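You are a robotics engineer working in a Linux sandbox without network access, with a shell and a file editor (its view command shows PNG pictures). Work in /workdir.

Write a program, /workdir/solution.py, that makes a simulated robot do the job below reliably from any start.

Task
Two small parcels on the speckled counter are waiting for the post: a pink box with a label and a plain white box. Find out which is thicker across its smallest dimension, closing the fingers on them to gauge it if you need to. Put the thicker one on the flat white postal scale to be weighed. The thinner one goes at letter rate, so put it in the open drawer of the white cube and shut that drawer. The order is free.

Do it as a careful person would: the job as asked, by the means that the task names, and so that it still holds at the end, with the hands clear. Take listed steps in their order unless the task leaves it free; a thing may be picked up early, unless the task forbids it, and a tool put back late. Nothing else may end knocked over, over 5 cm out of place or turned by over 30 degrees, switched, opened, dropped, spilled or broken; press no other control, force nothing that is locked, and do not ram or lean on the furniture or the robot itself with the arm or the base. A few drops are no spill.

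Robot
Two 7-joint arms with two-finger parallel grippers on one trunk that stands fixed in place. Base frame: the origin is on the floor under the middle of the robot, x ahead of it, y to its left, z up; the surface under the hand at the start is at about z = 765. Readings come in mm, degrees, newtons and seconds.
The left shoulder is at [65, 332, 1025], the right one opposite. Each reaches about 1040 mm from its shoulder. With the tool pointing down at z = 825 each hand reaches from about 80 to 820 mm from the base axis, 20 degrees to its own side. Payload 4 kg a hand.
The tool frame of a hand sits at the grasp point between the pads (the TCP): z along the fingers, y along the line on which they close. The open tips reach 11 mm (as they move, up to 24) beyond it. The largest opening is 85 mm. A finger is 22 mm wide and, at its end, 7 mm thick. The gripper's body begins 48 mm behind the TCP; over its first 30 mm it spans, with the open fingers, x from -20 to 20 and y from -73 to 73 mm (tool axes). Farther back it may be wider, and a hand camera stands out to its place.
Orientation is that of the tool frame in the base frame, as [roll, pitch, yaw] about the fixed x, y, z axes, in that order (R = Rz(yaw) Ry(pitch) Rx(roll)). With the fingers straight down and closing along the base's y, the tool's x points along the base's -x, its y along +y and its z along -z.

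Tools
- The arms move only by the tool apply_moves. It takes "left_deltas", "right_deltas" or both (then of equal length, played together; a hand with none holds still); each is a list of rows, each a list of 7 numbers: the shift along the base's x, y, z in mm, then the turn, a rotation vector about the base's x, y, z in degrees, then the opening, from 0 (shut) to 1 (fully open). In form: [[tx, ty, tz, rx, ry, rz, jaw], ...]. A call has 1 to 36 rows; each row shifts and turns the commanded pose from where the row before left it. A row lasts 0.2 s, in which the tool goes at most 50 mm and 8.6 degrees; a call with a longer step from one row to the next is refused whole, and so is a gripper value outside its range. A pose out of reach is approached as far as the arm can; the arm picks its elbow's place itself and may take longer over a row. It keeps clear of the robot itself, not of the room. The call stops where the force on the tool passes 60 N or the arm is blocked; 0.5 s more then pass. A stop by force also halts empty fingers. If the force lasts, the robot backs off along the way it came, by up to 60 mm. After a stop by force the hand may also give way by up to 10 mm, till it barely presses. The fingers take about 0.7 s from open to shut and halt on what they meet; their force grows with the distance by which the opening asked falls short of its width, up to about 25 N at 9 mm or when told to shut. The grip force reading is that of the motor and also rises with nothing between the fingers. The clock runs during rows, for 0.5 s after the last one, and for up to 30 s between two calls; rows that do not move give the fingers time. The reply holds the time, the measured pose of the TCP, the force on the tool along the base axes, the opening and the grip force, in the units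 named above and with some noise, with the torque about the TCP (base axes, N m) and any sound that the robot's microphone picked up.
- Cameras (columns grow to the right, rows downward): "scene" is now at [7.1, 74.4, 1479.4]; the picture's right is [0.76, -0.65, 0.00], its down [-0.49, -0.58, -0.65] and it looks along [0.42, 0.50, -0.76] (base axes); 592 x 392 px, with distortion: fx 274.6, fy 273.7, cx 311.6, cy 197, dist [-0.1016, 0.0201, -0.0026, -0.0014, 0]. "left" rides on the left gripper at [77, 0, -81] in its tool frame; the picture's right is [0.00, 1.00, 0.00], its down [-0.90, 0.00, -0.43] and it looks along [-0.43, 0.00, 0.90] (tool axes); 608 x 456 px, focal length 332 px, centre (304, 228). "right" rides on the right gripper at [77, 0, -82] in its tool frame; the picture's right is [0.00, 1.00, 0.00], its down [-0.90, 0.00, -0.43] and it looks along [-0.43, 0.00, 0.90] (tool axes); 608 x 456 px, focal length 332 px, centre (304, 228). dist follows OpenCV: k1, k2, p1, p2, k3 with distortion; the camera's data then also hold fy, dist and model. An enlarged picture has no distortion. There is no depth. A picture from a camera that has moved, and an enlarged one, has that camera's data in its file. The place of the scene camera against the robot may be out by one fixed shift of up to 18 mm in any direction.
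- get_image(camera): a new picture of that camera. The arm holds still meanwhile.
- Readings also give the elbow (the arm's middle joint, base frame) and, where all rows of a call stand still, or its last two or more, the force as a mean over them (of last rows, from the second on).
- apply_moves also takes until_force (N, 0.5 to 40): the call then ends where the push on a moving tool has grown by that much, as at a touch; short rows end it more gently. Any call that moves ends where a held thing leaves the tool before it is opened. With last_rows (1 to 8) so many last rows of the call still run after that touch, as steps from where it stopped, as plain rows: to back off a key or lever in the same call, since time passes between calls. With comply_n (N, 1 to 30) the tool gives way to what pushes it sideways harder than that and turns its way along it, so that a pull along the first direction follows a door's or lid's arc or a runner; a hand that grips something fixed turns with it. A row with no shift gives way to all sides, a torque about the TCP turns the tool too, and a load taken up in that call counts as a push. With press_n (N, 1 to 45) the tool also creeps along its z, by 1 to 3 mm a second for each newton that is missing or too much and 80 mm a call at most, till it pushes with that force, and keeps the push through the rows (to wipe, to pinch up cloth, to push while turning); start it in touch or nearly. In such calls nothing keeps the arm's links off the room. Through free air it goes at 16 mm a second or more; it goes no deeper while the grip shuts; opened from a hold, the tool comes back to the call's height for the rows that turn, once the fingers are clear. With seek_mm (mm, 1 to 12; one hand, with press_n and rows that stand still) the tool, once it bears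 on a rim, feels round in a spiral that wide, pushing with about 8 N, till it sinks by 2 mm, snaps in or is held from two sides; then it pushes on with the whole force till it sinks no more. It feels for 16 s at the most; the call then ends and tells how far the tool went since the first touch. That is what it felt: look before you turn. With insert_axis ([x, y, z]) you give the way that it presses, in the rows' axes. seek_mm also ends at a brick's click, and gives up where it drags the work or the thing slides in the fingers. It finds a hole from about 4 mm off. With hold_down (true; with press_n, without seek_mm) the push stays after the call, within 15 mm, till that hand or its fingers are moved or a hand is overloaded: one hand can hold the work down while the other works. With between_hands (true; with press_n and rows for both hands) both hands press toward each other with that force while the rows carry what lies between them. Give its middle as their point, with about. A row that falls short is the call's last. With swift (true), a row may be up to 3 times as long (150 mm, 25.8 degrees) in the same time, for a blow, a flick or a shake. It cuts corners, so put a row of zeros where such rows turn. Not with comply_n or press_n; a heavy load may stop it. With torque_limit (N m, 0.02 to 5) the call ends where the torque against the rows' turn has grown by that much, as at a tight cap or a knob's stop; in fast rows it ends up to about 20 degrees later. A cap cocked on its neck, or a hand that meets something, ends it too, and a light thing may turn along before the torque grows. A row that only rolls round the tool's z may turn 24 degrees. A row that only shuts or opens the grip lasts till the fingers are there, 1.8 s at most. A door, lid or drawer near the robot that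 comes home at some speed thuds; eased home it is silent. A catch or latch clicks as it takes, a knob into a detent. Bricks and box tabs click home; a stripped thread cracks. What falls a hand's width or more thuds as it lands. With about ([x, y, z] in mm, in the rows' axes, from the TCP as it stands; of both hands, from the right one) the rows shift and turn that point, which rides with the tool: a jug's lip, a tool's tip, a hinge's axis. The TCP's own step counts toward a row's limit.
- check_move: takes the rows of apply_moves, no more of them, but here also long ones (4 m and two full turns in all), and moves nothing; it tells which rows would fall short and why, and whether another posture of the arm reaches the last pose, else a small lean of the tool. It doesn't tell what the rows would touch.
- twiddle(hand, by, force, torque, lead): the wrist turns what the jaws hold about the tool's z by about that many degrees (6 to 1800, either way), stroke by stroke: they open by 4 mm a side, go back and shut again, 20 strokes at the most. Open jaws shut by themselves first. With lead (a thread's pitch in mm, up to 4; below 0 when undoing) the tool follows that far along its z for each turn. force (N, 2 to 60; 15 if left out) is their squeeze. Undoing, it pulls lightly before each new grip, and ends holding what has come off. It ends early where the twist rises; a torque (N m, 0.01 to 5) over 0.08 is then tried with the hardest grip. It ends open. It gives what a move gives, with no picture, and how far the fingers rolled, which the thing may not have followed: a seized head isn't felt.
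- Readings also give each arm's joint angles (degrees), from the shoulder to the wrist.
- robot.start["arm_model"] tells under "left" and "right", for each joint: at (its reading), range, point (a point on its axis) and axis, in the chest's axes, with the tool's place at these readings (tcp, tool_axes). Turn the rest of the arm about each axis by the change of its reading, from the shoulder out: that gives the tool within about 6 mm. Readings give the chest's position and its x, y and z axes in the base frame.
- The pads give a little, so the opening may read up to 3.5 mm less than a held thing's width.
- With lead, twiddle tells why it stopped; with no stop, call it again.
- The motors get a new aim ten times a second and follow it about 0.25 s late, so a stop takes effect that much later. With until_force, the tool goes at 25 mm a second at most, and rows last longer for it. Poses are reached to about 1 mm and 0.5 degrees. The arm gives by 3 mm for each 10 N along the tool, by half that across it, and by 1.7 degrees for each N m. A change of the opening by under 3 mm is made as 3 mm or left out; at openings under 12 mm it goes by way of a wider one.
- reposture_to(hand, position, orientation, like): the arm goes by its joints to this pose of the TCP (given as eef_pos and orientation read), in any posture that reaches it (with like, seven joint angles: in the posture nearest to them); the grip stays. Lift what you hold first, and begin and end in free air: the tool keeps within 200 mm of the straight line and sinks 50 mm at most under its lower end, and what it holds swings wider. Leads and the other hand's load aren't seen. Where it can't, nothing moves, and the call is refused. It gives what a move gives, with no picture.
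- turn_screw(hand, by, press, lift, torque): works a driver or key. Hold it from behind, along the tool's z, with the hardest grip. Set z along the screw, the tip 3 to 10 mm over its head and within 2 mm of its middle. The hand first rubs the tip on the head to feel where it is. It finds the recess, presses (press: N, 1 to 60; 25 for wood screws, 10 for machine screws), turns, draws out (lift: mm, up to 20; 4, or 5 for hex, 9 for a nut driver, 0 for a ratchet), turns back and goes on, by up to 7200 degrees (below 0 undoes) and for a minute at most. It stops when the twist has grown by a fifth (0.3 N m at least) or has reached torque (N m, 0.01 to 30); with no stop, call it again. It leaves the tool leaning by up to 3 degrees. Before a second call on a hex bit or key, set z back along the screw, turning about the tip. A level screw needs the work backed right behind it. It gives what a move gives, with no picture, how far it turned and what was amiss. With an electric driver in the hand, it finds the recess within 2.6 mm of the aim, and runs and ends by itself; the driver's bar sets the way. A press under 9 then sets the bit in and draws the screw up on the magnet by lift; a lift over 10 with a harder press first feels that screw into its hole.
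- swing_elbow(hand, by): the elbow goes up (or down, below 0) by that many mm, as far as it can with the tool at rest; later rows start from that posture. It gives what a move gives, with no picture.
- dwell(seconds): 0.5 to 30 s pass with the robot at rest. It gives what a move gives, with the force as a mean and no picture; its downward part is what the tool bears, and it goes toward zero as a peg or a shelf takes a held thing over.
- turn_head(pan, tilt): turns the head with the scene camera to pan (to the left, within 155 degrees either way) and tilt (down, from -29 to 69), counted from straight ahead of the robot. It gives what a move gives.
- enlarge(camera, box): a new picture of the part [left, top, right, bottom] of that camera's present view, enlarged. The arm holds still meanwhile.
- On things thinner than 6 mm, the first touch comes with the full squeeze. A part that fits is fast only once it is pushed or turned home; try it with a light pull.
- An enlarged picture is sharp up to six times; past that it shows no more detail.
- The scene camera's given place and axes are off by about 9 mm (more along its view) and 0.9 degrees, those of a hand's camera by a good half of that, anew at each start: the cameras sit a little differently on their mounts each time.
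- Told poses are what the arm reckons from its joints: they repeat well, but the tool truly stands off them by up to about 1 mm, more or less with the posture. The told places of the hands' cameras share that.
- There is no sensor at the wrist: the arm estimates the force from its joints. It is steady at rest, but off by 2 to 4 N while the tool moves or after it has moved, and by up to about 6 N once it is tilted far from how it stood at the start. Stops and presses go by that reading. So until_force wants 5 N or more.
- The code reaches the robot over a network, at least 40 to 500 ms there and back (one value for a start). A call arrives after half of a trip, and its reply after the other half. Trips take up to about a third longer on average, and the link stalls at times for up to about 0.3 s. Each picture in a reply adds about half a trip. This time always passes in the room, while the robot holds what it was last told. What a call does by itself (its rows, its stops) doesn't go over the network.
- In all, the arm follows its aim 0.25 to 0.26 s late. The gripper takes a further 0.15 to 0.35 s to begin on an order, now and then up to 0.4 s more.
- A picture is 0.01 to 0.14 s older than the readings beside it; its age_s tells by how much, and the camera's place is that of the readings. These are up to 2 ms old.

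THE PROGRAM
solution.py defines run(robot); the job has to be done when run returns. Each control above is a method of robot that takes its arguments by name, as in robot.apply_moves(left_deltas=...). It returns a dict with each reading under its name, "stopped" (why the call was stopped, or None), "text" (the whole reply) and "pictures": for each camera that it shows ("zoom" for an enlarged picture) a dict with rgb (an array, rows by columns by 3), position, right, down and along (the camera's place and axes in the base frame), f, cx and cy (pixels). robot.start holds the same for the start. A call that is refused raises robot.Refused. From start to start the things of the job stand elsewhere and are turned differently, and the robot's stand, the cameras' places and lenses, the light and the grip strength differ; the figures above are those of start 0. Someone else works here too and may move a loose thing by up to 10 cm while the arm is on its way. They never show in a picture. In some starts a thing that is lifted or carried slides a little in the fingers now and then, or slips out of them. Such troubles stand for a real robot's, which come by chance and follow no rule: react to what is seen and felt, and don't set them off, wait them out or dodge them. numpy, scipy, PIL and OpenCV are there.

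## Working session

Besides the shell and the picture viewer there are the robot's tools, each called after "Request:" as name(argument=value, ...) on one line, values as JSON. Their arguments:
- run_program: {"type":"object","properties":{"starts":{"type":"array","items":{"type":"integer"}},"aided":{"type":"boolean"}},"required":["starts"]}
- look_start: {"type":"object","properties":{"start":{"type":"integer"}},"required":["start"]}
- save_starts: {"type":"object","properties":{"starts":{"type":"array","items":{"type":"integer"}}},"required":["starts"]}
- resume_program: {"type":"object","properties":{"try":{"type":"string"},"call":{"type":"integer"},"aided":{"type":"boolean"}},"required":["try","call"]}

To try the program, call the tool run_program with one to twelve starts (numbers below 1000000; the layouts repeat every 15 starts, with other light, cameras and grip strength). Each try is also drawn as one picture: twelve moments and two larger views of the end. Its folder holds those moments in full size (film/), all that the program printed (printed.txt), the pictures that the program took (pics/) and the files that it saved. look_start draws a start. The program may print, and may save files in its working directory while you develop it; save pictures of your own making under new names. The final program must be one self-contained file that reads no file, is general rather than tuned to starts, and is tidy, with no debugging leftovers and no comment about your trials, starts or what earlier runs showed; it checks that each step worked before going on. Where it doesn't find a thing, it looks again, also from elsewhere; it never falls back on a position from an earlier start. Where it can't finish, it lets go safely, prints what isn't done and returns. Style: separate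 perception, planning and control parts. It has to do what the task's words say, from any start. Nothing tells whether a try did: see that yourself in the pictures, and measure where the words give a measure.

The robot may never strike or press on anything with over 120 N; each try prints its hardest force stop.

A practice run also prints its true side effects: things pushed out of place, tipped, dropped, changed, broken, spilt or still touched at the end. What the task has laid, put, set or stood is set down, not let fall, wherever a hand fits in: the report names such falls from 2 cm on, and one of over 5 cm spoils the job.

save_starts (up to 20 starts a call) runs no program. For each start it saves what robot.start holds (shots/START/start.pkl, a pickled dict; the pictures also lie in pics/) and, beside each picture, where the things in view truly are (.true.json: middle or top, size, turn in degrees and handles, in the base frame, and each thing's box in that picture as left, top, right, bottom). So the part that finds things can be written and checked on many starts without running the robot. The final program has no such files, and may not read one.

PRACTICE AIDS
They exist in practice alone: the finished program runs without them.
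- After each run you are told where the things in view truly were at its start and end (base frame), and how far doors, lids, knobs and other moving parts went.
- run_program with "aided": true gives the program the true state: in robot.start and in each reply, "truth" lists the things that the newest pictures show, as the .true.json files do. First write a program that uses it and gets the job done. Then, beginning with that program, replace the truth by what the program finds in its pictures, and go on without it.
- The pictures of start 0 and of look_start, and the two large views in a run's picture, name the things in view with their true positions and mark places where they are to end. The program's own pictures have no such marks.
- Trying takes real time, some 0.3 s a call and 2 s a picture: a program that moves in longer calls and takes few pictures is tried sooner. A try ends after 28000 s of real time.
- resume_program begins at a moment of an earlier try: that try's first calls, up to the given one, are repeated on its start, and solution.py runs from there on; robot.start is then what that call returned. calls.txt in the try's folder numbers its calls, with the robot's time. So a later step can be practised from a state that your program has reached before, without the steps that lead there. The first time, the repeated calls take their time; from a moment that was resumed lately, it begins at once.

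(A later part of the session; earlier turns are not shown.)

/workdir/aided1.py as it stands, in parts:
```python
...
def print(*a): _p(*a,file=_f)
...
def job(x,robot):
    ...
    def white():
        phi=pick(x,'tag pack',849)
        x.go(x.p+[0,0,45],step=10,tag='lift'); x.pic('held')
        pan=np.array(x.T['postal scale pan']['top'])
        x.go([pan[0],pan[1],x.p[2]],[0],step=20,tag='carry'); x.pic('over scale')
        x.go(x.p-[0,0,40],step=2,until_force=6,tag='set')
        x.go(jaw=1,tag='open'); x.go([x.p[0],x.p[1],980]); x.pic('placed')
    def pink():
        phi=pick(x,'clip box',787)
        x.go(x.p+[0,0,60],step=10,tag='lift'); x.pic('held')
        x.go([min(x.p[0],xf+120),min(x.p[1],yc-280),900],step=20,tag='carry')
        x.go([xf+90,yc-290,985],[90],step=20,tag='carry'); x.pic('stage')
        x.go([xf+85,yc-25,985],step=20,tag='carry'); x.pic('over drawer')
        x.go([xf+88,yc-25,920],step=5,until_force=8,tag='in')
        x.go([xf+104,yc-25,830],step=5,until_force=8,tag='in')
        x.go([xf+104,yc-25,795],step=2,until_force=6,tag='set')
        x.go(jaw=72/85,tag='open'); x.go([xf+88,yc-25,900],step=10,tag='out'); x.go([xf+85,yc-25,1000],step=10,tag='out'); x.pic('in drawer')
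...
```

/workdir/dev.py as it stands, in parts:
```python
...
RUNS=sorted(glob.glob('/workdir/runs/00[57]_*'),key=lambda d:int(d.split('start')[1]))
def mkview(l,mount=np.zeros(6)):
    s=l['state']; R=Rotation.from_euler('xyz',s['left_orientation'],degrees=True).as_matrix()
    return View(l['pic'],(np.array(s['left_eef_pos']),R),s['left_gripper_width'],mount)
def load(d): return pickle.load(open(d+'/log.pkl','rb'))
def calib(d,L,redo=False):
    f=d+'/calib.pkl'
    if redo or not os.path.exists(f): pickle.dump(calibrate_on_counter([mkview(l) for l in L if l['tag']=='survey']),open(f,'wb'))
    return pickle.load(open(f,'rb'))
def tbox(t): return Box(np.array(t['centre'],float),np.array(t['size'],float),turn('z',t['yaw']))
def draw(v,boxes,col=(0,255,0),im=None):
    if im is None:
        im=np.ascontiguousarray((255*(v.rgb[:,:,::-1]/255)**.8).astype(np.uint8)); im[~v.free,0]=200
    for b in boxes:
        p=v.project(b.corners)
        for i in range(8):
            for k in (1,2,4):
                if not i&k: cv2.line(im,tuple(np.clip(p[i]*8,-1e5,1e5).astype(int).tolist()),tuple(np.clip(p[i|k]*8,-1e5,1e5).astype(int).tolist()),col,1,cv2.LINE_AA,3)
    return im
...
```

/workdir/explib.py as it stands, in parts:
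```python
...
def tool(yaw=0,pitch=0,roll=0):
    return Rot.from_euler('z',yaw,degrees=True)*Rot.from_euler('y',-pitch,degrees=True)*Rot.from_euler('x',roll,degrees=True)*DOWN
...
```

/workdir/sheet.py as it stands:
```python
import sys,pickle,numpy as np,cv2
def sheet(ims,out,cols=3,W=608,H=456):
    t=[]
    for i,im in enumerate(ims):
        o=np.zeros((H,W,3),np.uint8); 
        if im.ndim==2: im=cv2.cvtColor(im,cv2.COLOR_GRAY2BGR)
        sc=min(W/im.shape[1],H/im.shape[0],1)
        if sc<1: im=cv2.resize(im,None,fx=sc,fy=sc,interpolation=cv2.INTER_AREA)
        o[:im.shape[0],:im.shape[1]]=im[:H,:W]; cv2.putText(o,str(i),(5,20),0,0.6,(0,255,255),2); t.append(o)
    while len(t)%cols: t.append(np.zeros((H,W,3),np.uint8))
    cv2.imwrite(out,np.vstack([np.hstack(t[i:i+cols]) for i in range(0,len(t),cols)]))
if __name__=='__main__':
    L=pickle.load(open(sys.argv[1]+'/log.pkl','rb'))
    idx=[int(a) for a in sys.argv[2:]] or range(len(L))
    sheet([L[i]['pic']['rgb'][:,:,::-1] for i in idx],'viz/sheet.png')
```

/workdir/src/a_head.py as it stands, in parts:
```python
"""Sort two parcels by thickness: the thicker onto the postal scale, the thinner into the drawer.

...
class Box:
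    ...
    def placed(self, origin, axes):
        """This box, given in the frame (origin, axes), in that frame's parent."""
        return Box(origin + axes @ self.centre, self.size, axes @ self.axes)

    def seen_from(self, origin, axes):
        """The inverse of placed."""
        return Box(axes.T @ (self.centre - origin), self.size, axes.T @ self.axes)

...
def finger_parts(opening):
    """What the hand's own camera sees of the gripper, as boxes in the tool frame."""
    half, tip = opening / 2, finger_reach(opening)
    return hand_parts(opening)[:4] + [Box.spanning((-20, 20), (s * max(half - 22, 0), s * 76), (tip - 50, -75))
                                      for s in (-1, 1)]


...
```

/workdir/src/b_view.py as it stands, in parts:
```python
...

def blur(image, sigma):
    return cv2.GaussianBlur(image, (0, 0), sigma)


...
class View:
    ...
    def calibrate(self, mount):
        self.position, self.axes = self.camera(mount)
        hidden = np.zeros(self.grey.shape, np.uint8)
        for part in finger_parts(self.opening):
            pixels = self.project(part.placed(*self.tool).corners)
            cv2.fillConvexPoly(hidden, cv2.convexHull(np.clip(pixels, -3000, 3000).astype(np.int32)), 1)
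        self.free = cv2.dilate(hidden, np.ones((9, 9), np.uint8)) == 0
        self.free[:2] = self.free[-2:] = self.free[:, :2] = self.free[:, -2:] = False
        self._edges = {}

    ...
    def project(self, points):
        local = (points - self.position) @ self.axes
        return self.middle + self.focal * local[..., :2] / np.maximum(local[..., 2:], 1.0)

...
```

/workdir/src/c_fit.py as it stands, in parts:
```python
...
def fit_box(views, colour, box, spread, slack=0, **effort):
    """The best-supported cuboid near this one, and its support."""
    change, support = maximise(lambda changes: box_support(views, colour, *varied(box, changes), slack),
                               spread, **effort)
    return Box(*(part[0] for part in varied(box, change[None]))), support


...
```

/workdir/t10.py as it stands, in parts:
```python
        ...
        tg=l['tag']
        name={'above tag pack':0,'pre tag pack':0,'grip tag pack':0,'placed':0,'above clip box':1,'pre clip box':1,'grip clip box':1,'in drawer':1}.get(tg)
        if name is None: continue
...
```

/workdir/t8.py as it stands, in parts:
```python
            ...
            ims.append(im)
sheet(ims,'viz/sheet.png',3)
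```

```bash
cd /workdir && cat > t11.py <<'E'
from dev import *
ims=[]
for d in RUNS:
    L=load(d); m,z=calib(d,L)
    V=[mkview(l,m) for l in L if l['tag']=='survey']
    b=tbox(L[6]['known']['postal scale']); f,_=fit_box(V,'white',b,[3,3,0,0,0,1,0,0,0]); off=(f.centre-b.centre)*[1,1,0]
    out=[]
    for l in L:
        tg=l['tag']
        if tg.startswith('grip'):
            name=tg[5:]; col='white' if name=='tag pack' else 'pink'
            b=tbox(l['known'][name]); b=replace(b,centre=b.centre+off,size=np.array([49.,88.3,99]) if col=='white' else np.array([60,89.5,24.5]))
            v=mkview(l,m); held=b.seen_from(*v.tool)
        elif tg in('held','over scale','stage','over drawer'):
            v=mkview(l,m); t=l['known'][name]
            g=held.placed(*v.tool)
            g,_=fit_box([v],col,g,[1.5,4,9,5,0,1,0,0,0],slack=4,rounds=6,trials=500)
            g,s=fit_box([v],col,g,[1,2,2,2,0,1,0,0,0],slack=1.5)
            h=g.seen_from(*v.tool); tr=(np.array(t['centre'])+off-v.tool[0])@v.tool[1]
            out.append(f"{col[0]} s={s:.2f} dz={h.centre[2]-held.centre[2]:.0f}/{tr[2]-held.centre[2]:.0f} dx={h.centre[0]-held.centre[0]:.0f}/{tr[0]-held.centre[0]:.0f} tilt={g.tilt:.0f}/{t.get('tilt',0):.0f}")
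            if s<0.4 or abs(h.centre[2]-tr[2])>4 or tr[2]-held.centre[2]>10: ims.append(draw(v,[g])); out[-1]+=f' #{len(ims)-1}'
    print(d[-7:],*out,sep=' | ')
sheet(ims[:12],'viz/sheet.png',4)
E
python3 t11.py
```

```text
_start0 | w s=0.54 dz=5/0 dx=0/0 tilt=1/0 #0 | w s=0.52 dz=12/6 dx=1/1 tilt=1/0 #1 | p s=0.44 dz=6/1 dx=0/0 tilt=1/0 #2 | p s=0.43 dz=7/0 dx=-2/-1 tilt=2/0 #3 | p s=0.43 dz=4/1 dx=-1/-1 tilt=2/0
_start1 | w s=0.45 dz=3/-0 dx=1/1 tilt=1/0 | w s=0.50 dz=7/2 dx=1/-0 tilt=1/0 #4 | p s=0.43 dz=7/5 dx=0/1 tilt=1/1 | p s=0.49 dz=5/1 dx=-2/-1 tilt=2/0 | p s=0.48 dz=3/0 dx=-1/0 tilt=1/0 | p s=0.55 dz=14/12 dx=-4/-3 tilt=1/1 #5 | p s=0.55 dz=15/13 dx=-4/-3 tilt=2/1 #6
_start2 | w s=0.47 dz=6/-1 dx=-1/0 tilt=2/1 #7 | w s=0.41 dz=4/-0 dx=-0/1 tilt=2/1 #8 | p s=0.41 dz=6/1 dx=-2/1 tilt=2/1 #9 | p s=0.39 dz=8/1 dx=-4/-1 tilt=3/1 #10 | p s=0.42 dz=7/1 dx=-4/-1 tilt=1/0 #11
_start3 | w s=0.42 dz=6/-0 dx=-2/-0 tilt=1/0 #12 | w s=0.51 dz=4/-1 dx=-2/-0 tilt=1/0 #13 | p s=0.48 dz=5/0 dx=-1/1 tilt=3/0 #14 | p s=0.49 dz=15/11 dx=-2/2 tilt=1/1 #15 | p s=0.47 dz=14/11 dx=-2/1 tilt=1/1 #16
_start4 | w s=0.50 dz=36/31 dx=-1/0 tilt=2/1 #17 | w s=0.12 dz=43/13 dx=2/-48 tilt=12/64 #18 | p s=0.47 dz=4/0 dx=-1/1 tilt=1/0 | p s=0.40 dz=3/0 dx=0/1 tilt=0/0 #19 | p s=0.45 dz=8/5 dx=1/2 tilt=1/0
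_start5 | w s=0.43 dz=11/1 dx=-2/-0 tilt=2/0 #20 | w s=0.42 dz=11/0 dx=-2/-0 tilt=1/0 #21 | w s=0.45 dz=12/0 dx=-3/-0 tilt=1/0 #22 | p s=0.44 dz=6/1 dx=-1/1 tilt=1/0 #23 | p s=0.39 dz=6/1 dx=2/3 tilt=0/0 #24 | p s=0.45 dz=6/0 dx=2/3 tilt=1/0 #25
_start6 | w s=0.44 dz=2/0 dx=-1/-0 tilt=1/1 | w s=0.52 dz=1/-1 dx=-1/-1 tilt=1/0 | p s=0.40 dz=3/1 dx=-1/0 tilt=1/1 | p s=0.40 dz=5/0 dx=-3/-0 tilt=2/0 #26 | p s=0.47 dz=3/-0 dx=-1/-0 tilt=2/0 | p s=0.49 dz=6/5 dx=-1/-0 tilt=1/1 | p s=0.42 dz=7/5 dx=-3/-1 tilt=0/1
_start7 | w s=0.44 dz=3/0 dx=-1/-0 tilt=1/0 | w s=0.50 dz=3/-0 dx=-1/-1 tilt=0/0 | p s=0.46 dz=5/-1 dx=-1/0 tilt=2/1 #27 | p s=0.44 dz=2/-1 dx=-1/-0 tilt=1/0 | p s=0.43 dz=2/-0 dx=-0/-1 tilt=1/0
_start8 | w s=0.47 dz=5/-0 dx=-1/0 tilt=1/1 #28 | w s=0.45 dz=3/-1 dx=1/1 tilt=1/0 | p s=0.48 dz=9/6 dx=-1/0 tilt=1/1 | p s=0.43 dz=3/0 dx=-1/-0 tilt=0/0 | p s=0.40 dz=3/1 dx=0/1 tilt=1/0 | p s=0.43 dz=3/-0 dx=0/1 tilt=1/0
_start9 | w s=0.49 dz=3/0 dx=-0/-1 tilt=1/0 | w s=0.52 dz=3/-0 dx=-0/0 tilt=1/0 | p s=0.49 dz=3/1 dx=-1/0 tilt=1/0 | p s=0.43 dz=3/0 dx=-4/-2 tilt=1/0 | p s=0.45 dz=3/0 dx=-4/-3 tilt=1/0
start10 | w s=0.51 dz=3/1 dx=-2/0 tilt=1/0 | w s=0.50 dz=6/-0 dx=-2/0 tilt=1/0 #29 | w s=0.46 dz=6/-0 dx=-2/1 tilt=1/0 #30 | w s=0.42 dz=5/3 dx=-4/-3 tilt=1/0 | p s=0.47 dz=3/0 dx=-1/0 tilt=1/1 | p s=0.39 dz=3/1 dx=-3/-4 tilt=1/1 #31 | p s=0.44 dz=3/0 dx=-4/-4 tilt=1/0
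start11 | w s=0.40 dz=4/-0 dx=-0/1 tilt=1/0 | w s=0.51 dz=9/5 dx=-0/1 tilt=1/1 #32 | p s=0.47 dz=4/1 dx=-2/0 tilt=1/1 | p s=0.40 dz=6/1 dx=-1/0 tilt=2/0 #33 | p s=0.41 dz=6/1 dx=-2/-1 tilt=3/1 #34
start12 | w s=0.43 dz=5/0 dx=-2/0 tilt=1/0 #35 | w s=0.46 dz=2/0 dx=-3/-2 tilt=1/0 | p s=0.46 dz=6/1 dx=-1/0 tilt=1/0 #36 | p s=0.42 dz=4/-0 dx=-0/-0 tilt=1/0 | p s=0.43 dz=3/0 dx=-1/-2 tilt=2/0
start13 | w s=0.45 dz=3/-0 dx=-1/-0 tilt=1/0 | w s=0.50 dz=5/1 dx=-2/-2 tilt=0/0 #37 | p s=0.41 dz=33/61 dx=5/0 tilt=1/0 #38 | p s=0.49 dz=10/7 dx=-1/0 tilt=2/1 | p s=0.43 dz=9/7 dx=0/1 tilt=0/1 | p s=0.47 dz=9/7 dx=1/2 tilt=1/1
start14 | w s=0.45 dz=4/-0 dx=-0/0 tilt=1/0 | w s=0.46 dz=2/0 dx=-0/0 tilt=1/0 | p s=0.45 dz=3/1 dx=-0/-0 tilt=1/1 | p s=0.49 dz=3/1 dx=-2/-1 tilt=1/0 | p s=0.50 dz=3/0 dx=-2/-1 tilt=1/0
```

View /workdir/viz/sheet.png

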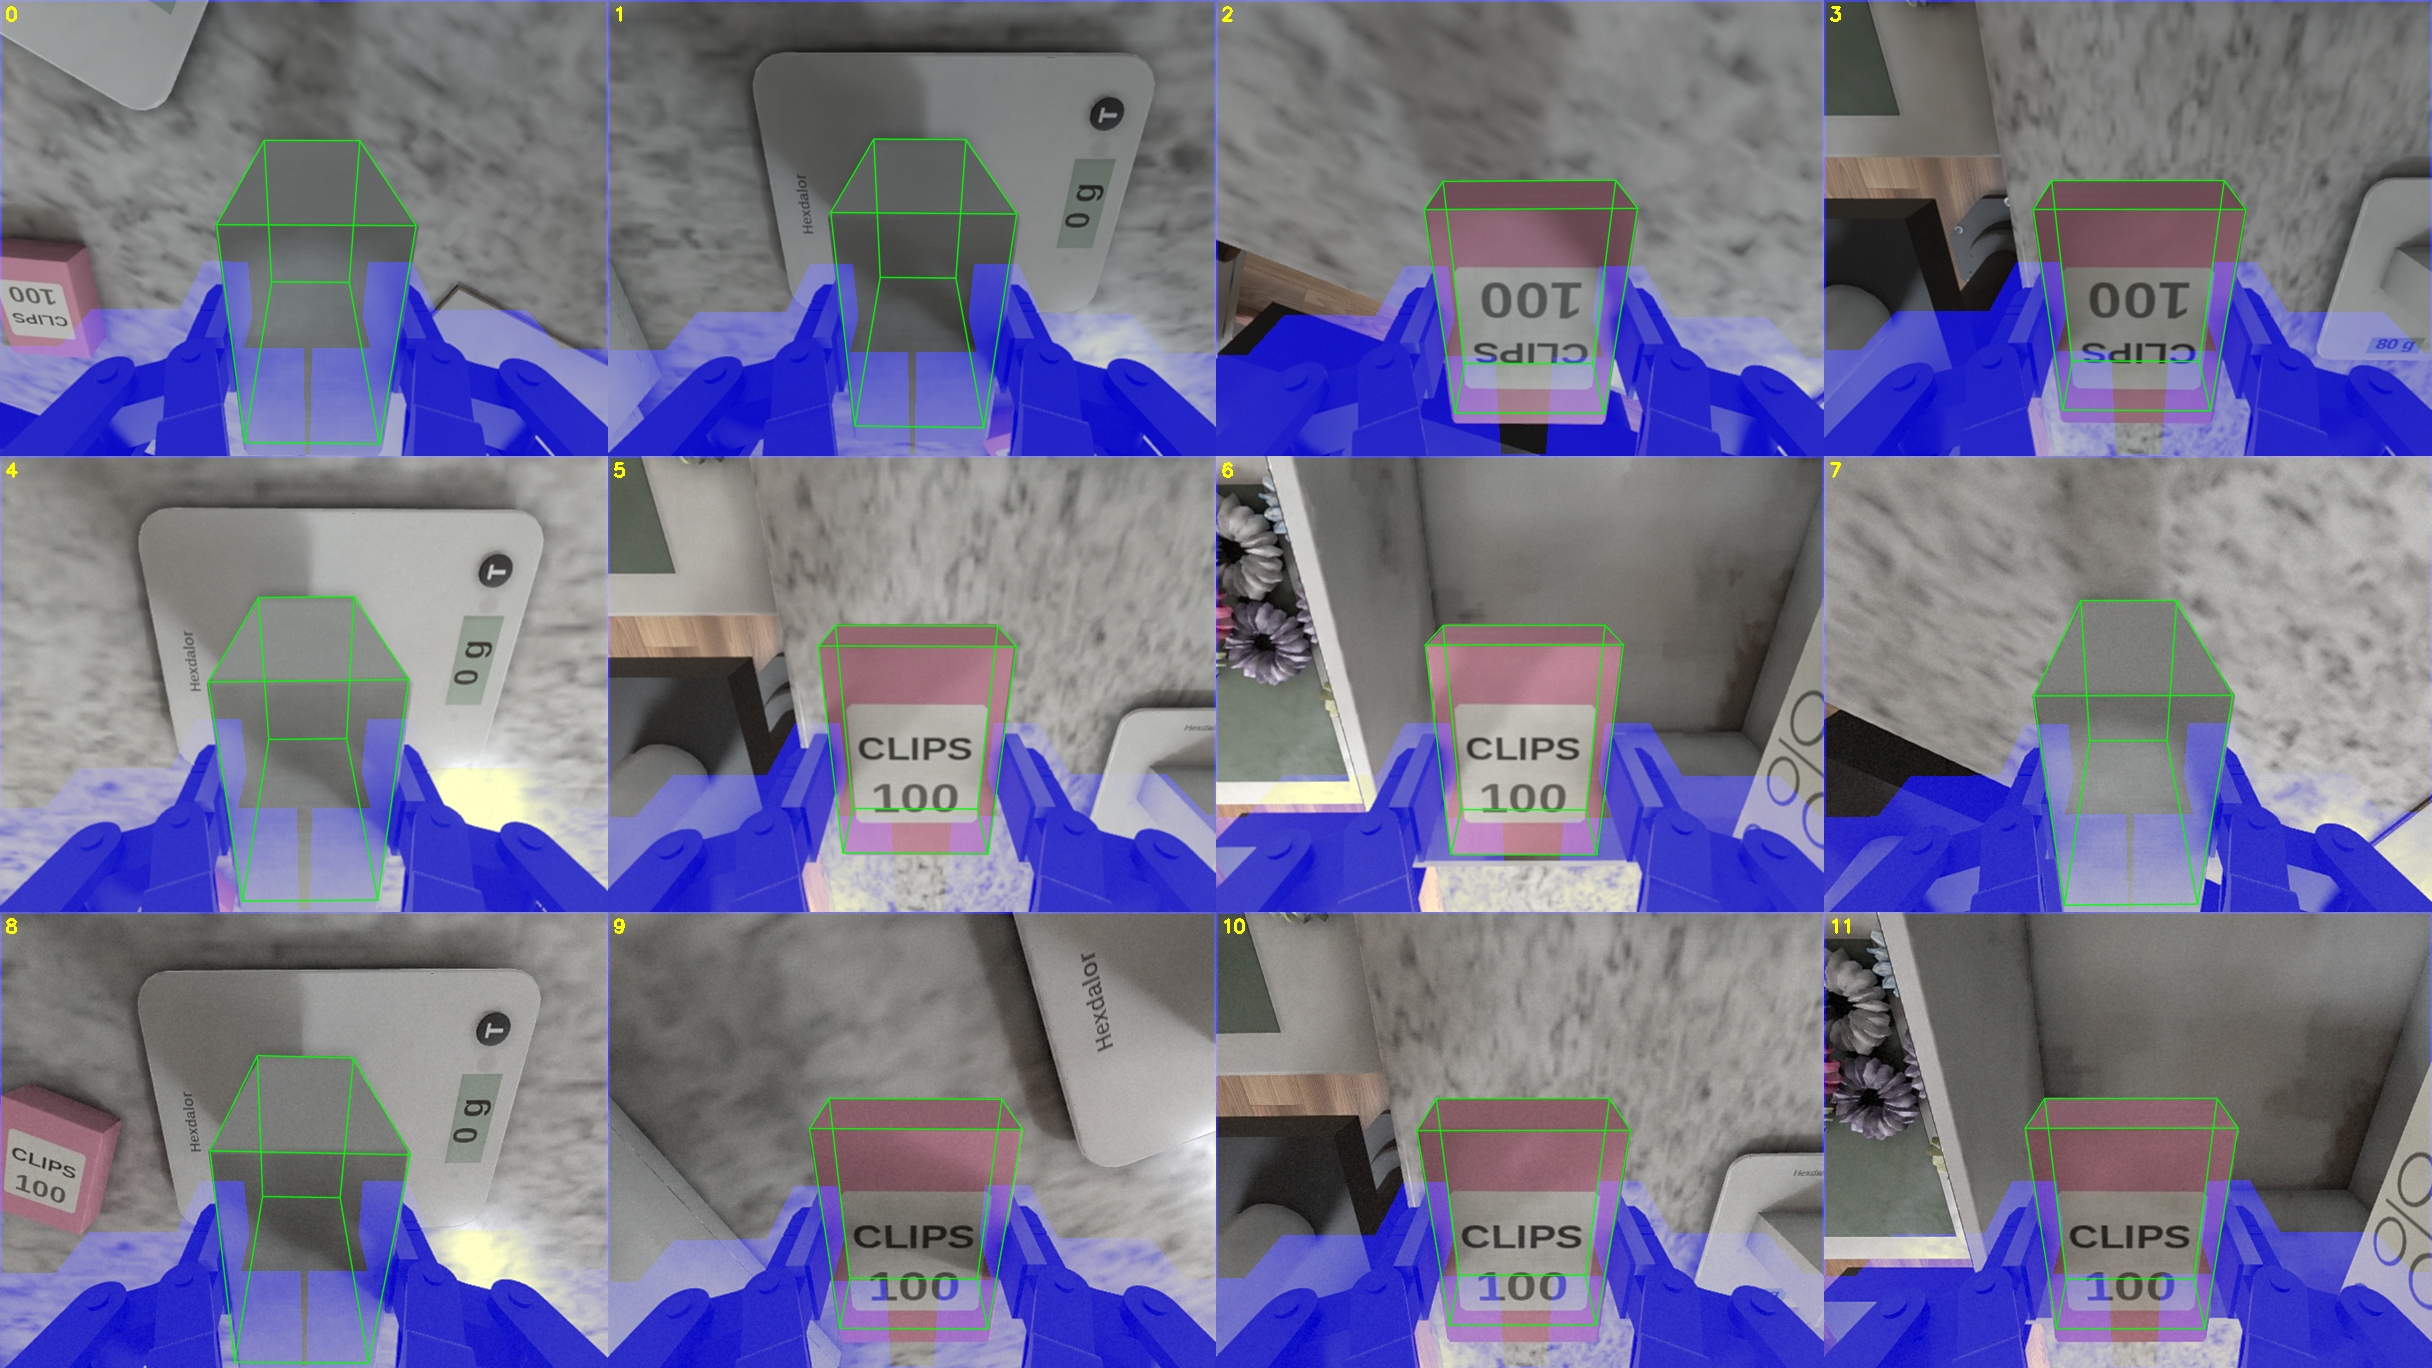

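```bash
cd /workdir && python3 - <<'E'
s=open('/workdir/src/b_view.py').read()
old=s[s.index('        hidden = np.zeros'):s.index('        self.free[:2]')]
new='''        near = np.zeros(self.grey.shape, np.uint8)
        for part in finger_parts(self.opening):
            pixels = self.project(part.placed(*self.tool).corners)
            cv2.fillConvexPoly(near, cv2.convexHull(np.clip(pixels, -3000, 3000).astype(np.int32)), 1)
        dark = (blur(self.rgb.max(2), 1.0) < FINGER_SHADE).astype(np.uint8) & cv2.dilate(near, disc(15))
        self.free = cv2.dilate(cv2.morphologyEx(dark, cv2.MORPH_CLOSE, disc(12)), disc(5)) == 0
'''
s=s.replace(old,new)
s=s.replace('def blur(image, sigma):','''FINGER_SHADE = 62


def disc(radius):
    return cv2.getStructuringElement(cv2.MORPH_ELLIPSE, (2 * radius + 1, 2 * radius + 1))


def blur(image, sigma):''')
open('/workdir/src/b_view.py','w').write(s)
s=open('/workdir/dev.py').read()
s=s.replace("im[~v.free,0]=200","cv2.drawContours(im,cv2.findContours(v.free.astype(np.uint8),cv2.RETR_LIST,cv2.CHAIN_APPROX_NONE)[0],-1,(255,80,0),1)")
open('/workdir/dev.py','w').write(s)
E
cat > t12.py <<'E'
from dev import *
ims=[]
tags=['survey','held','over drawer','in drawer','pre clip box','over scale']
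for i,d in enumerate(RUNS[:12]):
    L=load(d); m,z=calib(d,L)
    l=[l for l in L if l['tag']==tags[i%6]]
    if l: ims.append(draw(mkview(l[0],m),[]))
sheet(ims[:12],'viz/sheet.png',4)
E
python3 t12.py
```

```text
(no output)
```

View /workdir/viz/sheet.png

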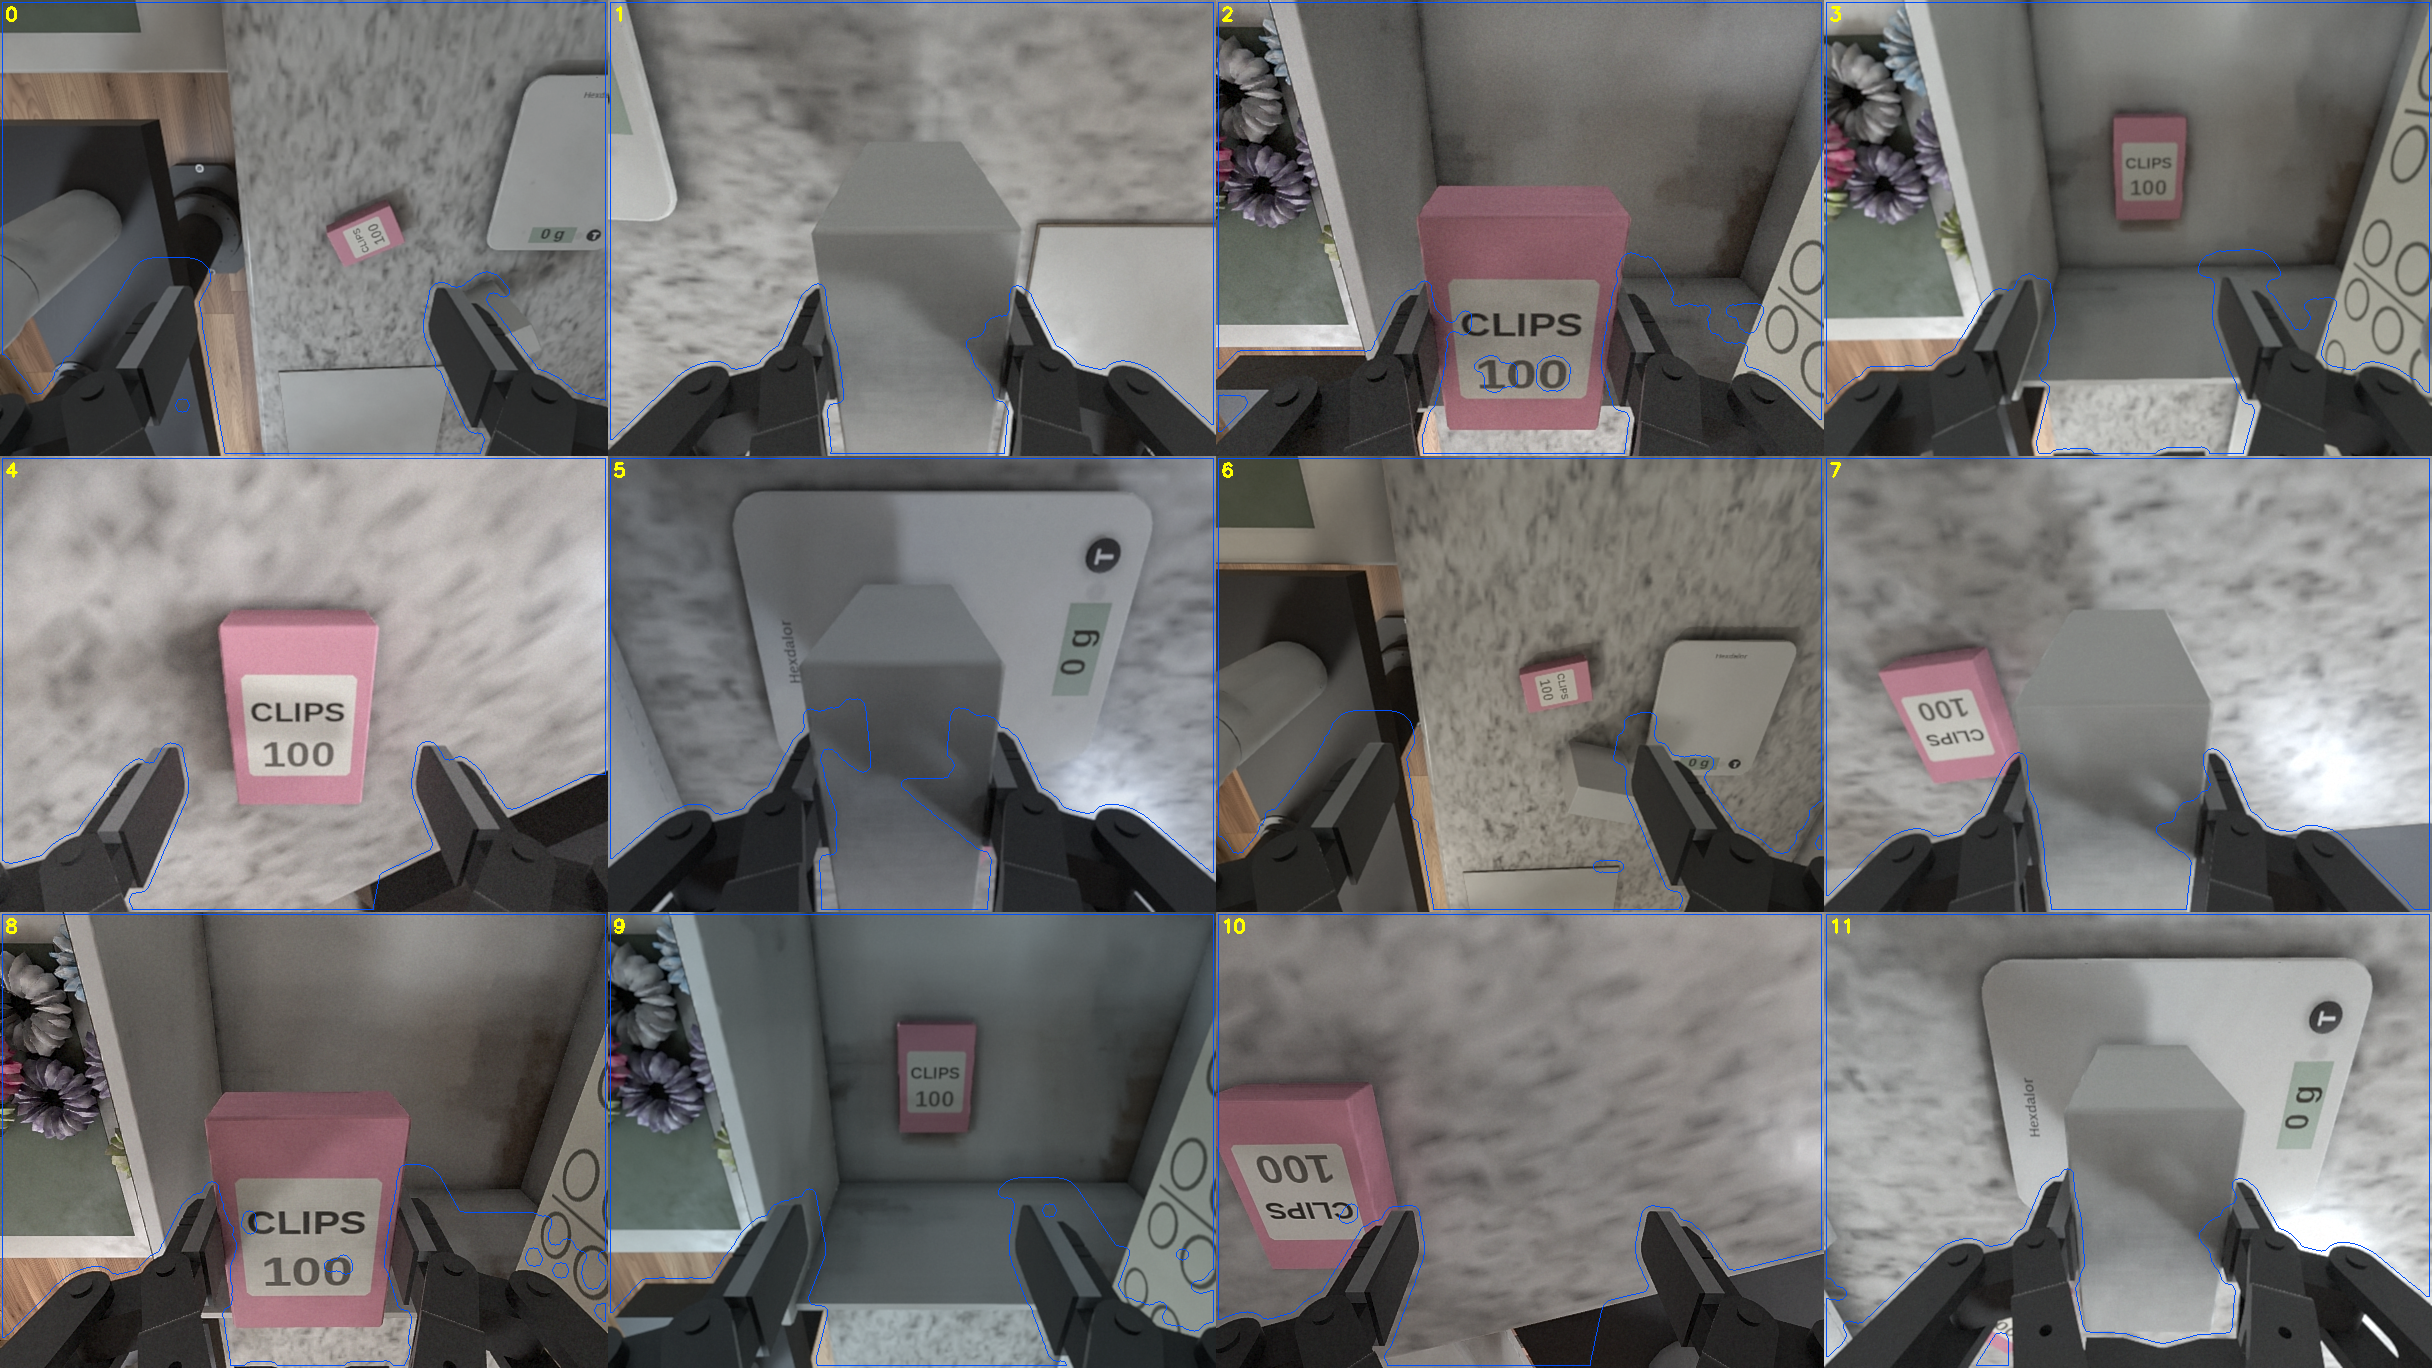

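```bash
cd /workdir && python3 - <<'E'
s=open('/workdir/src/b_view.py').read()
s=s.replace('''        dark = (blur(self.rgb.max(2), 1.0) < FINGER_SHADE).astype(np.uint8) & cv2.dilate(near, disc(15))
''','''        shade = blur(self.rgb.max(2), 1.0)
        dark = (shade < 1.4 * np.percentile(shade[near > 0], 25) + 10).astype(np.uint8) & cv2.dilate(near, disc(15))
''').replace('FINGER_SHADE = 62\n\n\n','')
open('/workdir/src/b_view.py','w').write(s)
E
python3 t12.py; cp viz/sheet.png viz/mask.png; python3 t10.py | grep -A3 -E "grip|pre"; python3 t11.py | sed 's/ #[0-9]*//g; s/ tilt=/ t/g' | cut -c1-200
```

```text
pre tag pack
  s [0.65 0.68 0.67 0.63 0.67 0.71 0.52 0.76 0.72 0.68 0.61 0.73 0.73 0.73 0.66 0.72 0.61 0.72]
  false [0.17 0.21 0.19 0.19 0.19 0.23 0.12 0.16 0.27 0.17 0.13 0.23 0.22 0.25 0.21 0.3  0.14 0.29]
  err [1.4 1.1 0.2 0.3 1.7 0.5 2.1 0.5 0.8 0.4 1.1 0.7 0.4 0.5 0.2 0.5 0.5 1. ] yaw 1.3494167202357517
grip tag pack
  s [0.53 0.59 0.5  0.59 0.47 0.44 0.4  0.57 0.58 0.59 0.53 0.67 0.63 0.41 0.63 0.58 0.51 0.56]
  false [0.3  0.25 0.33 0.19 0.22 0.23 0.19 0.3  0.28 0.26 0.25 0.23 0.38 0.23 0.23 0.29 0.36 0.26]
  err [1.7 0.8 1.7 1.2 1.  1.5 1.9 0.7 0.7 0.9 1.1 2.2 1.3 2.5 0.6 1.5 1.3 1.9] yaw 1.5111087839148922
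--
pre clip box
  s [0.81 0.75 0.72 0.74 0.75 0.74 0.8  0.78 0.74 0.78 0.81 0.75 0.81 0.76 0.64 0.73 0.75 0.71 0.78 0.68 0.79 0.77 0.74 0.78 0.76 0.78 0.73]
  false [0.19 0.21 0.15 0.22 0.3  0.21 0.28 0.26 0.27 0.21 0.23 0.18 0.24 0.14 0.25 0.22 0.24 0.21 0.29 0.34 0.4  0.32 0.24 0.14 0.23 0.27 0.23]
  err [0.9 0.8 5.8 1.3 1.4 0.6 0.6 0.4 0.9 0.1 0.7 0.7 0.7 0.5 1.8 0.6 0.6 0.3 0.5 1.1 1.3 0.6 0.5 0.8 0.4 1.1 0.4] yaw 0.6594466386997055
grip clip box
  s [0.55 0.52 0.51 0.51 0.59 0.59 0.53 0.58 0.58 0.67 0.68 0.56 0.46 0.51 0.59 0.53 0.62 0.58 0.57 0.54 0.53]
  false [0.12 0.19 0.2  0.2  0.11 0.17 0.16 0.23 0.18 0.15 0.22 0.2  0.15 0.19 0.16 0.12 0.25 0.12 0.1  0.11 0.18]
  err [2.2 2.8 2.6 1.3 2.6 2.2 2.5 2.2 1.3 1.2 1.2 2.  1.7 1.8 2.1 3.1 2.  2.8 1.  1.4 1.3] yaw 1.28242866239367
_start0 | w s=0.48 dz=5/0 dx=0/0 t1/0 | w s=0.46 dz=8/6 dx=0/1 t2/0 | p s=0.48 dz=6/1 dx=0/0 t1/0 | p s=0.53 dz=4/0 dx=-2/-1 t1/0 | p s=0.53 dz=4/1 dx=-1/-1 t2/0
_start1 | w s=0.44 dz=3/-0 dx=1/1 t1/0 | w s=0.47 dz=3/2 dx=-0/-0 t1/0 | p s=0.52 dz=7/5 dx=0/1 t1/1 | p s=0.56 dz=2/1 dx=-3/-1 t0/0 | p s=0.59 dz=3/0 dx=-1/0 t1/0 | p s=0.57 dz=14/12 dx=-4/-3 t1/1 | 
_start2 | w s=0.44 dz=4/-1 dx=-1/0 t1/1 | w s=0.38 dz=3/-0 dx=-0/1 t2/1 | p s=0.49 dz=3/1 dx=-2/1 t2/1 | p s=0.47 dz=4/1 dx=-4/-1 t1/1 | p s=0.49 dz=4/1 dx=-4/-1 t2/0
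_start3 | w s=0.36 dz=3/-0 dx=-1/-0 t1/0 | w s=0.46 dz=3/-1 dx=-2/-0 t1/0 | p s=0.59 dz=3/0 dx=-1/1 t1/0 | p s=0.60 dz=15/11 dx=-2/2 t1/1 | p s=0.58 dz=14/11 dx=-2/1 t1/1
_start4 | w s=0.47 dz=33/31 dx=-2/0 t0/1 | w s=0.15 dz=10/13 dx=8/-48 t5/64 | p s=0.60 dz=3/0 dx=-1/1 t1/0 | p s=0.54 dz=3/0 dx=0/1 t0/0 | p s=0.56 dz=8/5 dx=1/2 t1/0
_start5 | w s=0.39 dz=10/1 dx=-2/-0 t1/0 | w s=0.36 dz=11/0 dx=-2/-0 t1/0 | w s=0.40 dz=12/0 dx=-3/-0 t1/0 | p s=0.53 dz=3/1 dx=-1/1 t1/0 | p s=0.51 dz=3/1 dx=2/3 t2/0 | p s=0.54 dz=3/0 dx=2/3 t1/0
_start6 | w s=0.44 dz=1/0 dx=-1/-0 t1/1 | w s=0.50 dz=-0/-1 dx=-1/-1 t0/0 | p s=0.55 dz=3/1 dx=-1/0 t2/1 | p s=0.55 dz=2/0 dx=-3/-0 t1/0 | p s=0.58 dz=1/-0 dx=-1/-0 t0/0 | p s=0.58 dz=6/5 dx=-1/-0 t1/
_start7 | w s=0.45 dz=3/0 dx=-1/-0 t1/0 | w s=0.52 dz=3/-0 dx=-1/-1 t0/0 | p s=0.51 dz=2/-1 dx=-1/0 t1/1 | p s=0.57 dz=2/-1 dx=-1/-0 t2/0 | p s=0.56 dz=2/-0 dx=-0/-1 t1/0
_start8 | w s=0.38 dz=2/-0 dx=-2/0 t1/1 | w s=0.41 dz=1/-1 dx=1/1 t1/0 | p s=0.57 dz=9/6 dx=-1/0 t1/1 | p s=0.55 dz=3/0 dx=-1/-0 t0/0 | p s=0.54 dz=3/1 dx=0/1 t1/0 | p s=0.56 dz=3/-0 dx=0/1 t1/0
_start9 | w s=0.50 dz=3/0 dx=-0/-1 t1/0 | w s=0.53 dz=3/-0 dx=-0/0 t1/0 | p s=0.62 dz=3/1 dx=-1/0 t1/0 | p s=0.57 dz=3/0 dx=-4/-2 t1/0 | p s=0.58 dz=3/0 dx=-4/-3 t1/0
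start10 | w s=0.52 dz=2/1 dx=-2/0 t1/0 | w s=0.43 dz=5/-0 dx=-2/0 t1/0 | w s=0.42 dz=2/-0 dx=-2/1 t1/0 | w s=0.37 dz=3/3 dx=-3/-3 t1/0 | p s=0.56 dz=3/0 dx=-1/0 t1/1 | p s=0.52 dz=3/1 dx=-3/-4 t1/1 | 
start11 | w s=0.38 dz=3/-0 dx=-0/1 t1/0 | w s=0.48 dz=6/5 dx=-1/1 t2/1 | p s=0.60 dz=4/1 dx=-2/0 t1/1 | p s=0.54 dz=4/1 dx=-1/0 t1/0 | p s=0.56 dz=3/1 dx=-1/-1 t0/1
start12 | w s=0.41 dz=3/0 dx=-2/0 t1/0 | w s=0.48 dz=2/0 dx=-3/-2 t1/0 | p s=0.57 dz=3/1 dx=-1/0 t1/0 | p s=0.54 dz=2/-0 dx=-0/-0 t1/0 | p s=0.55 dz=3/0 dx=-1/-2 t2/0
start13 | w s=0.46 dz=3/-0 dx=-1/-0 t1/0 | w s=0.50 dz=3/1 dx=-2/-2 t0/0 | p s=0.41 dz=33/61 dx=5/0 t1/0 | p s=0.58 dz=9/7 dx=-1/0 t1/1 | p s=0.55 dz=9/7 dx=0/1 t0/1 | p s=0.55 dz=9/7 dx=1/2 t1/1
start14 | w s=0.43 dz=2/-0 dx=-1/0 t0/0 | w s=0.47 dz=2/0 dx=-0/0 t1/0 | p s=0.57 dz=3/1 dx=-0/-0 t1/1 | p s=0.56 dz=3/1 dx=-2/-1 t1/0 | p s=0.56 dz=3/0 dx=-2/-1 t1/0
```

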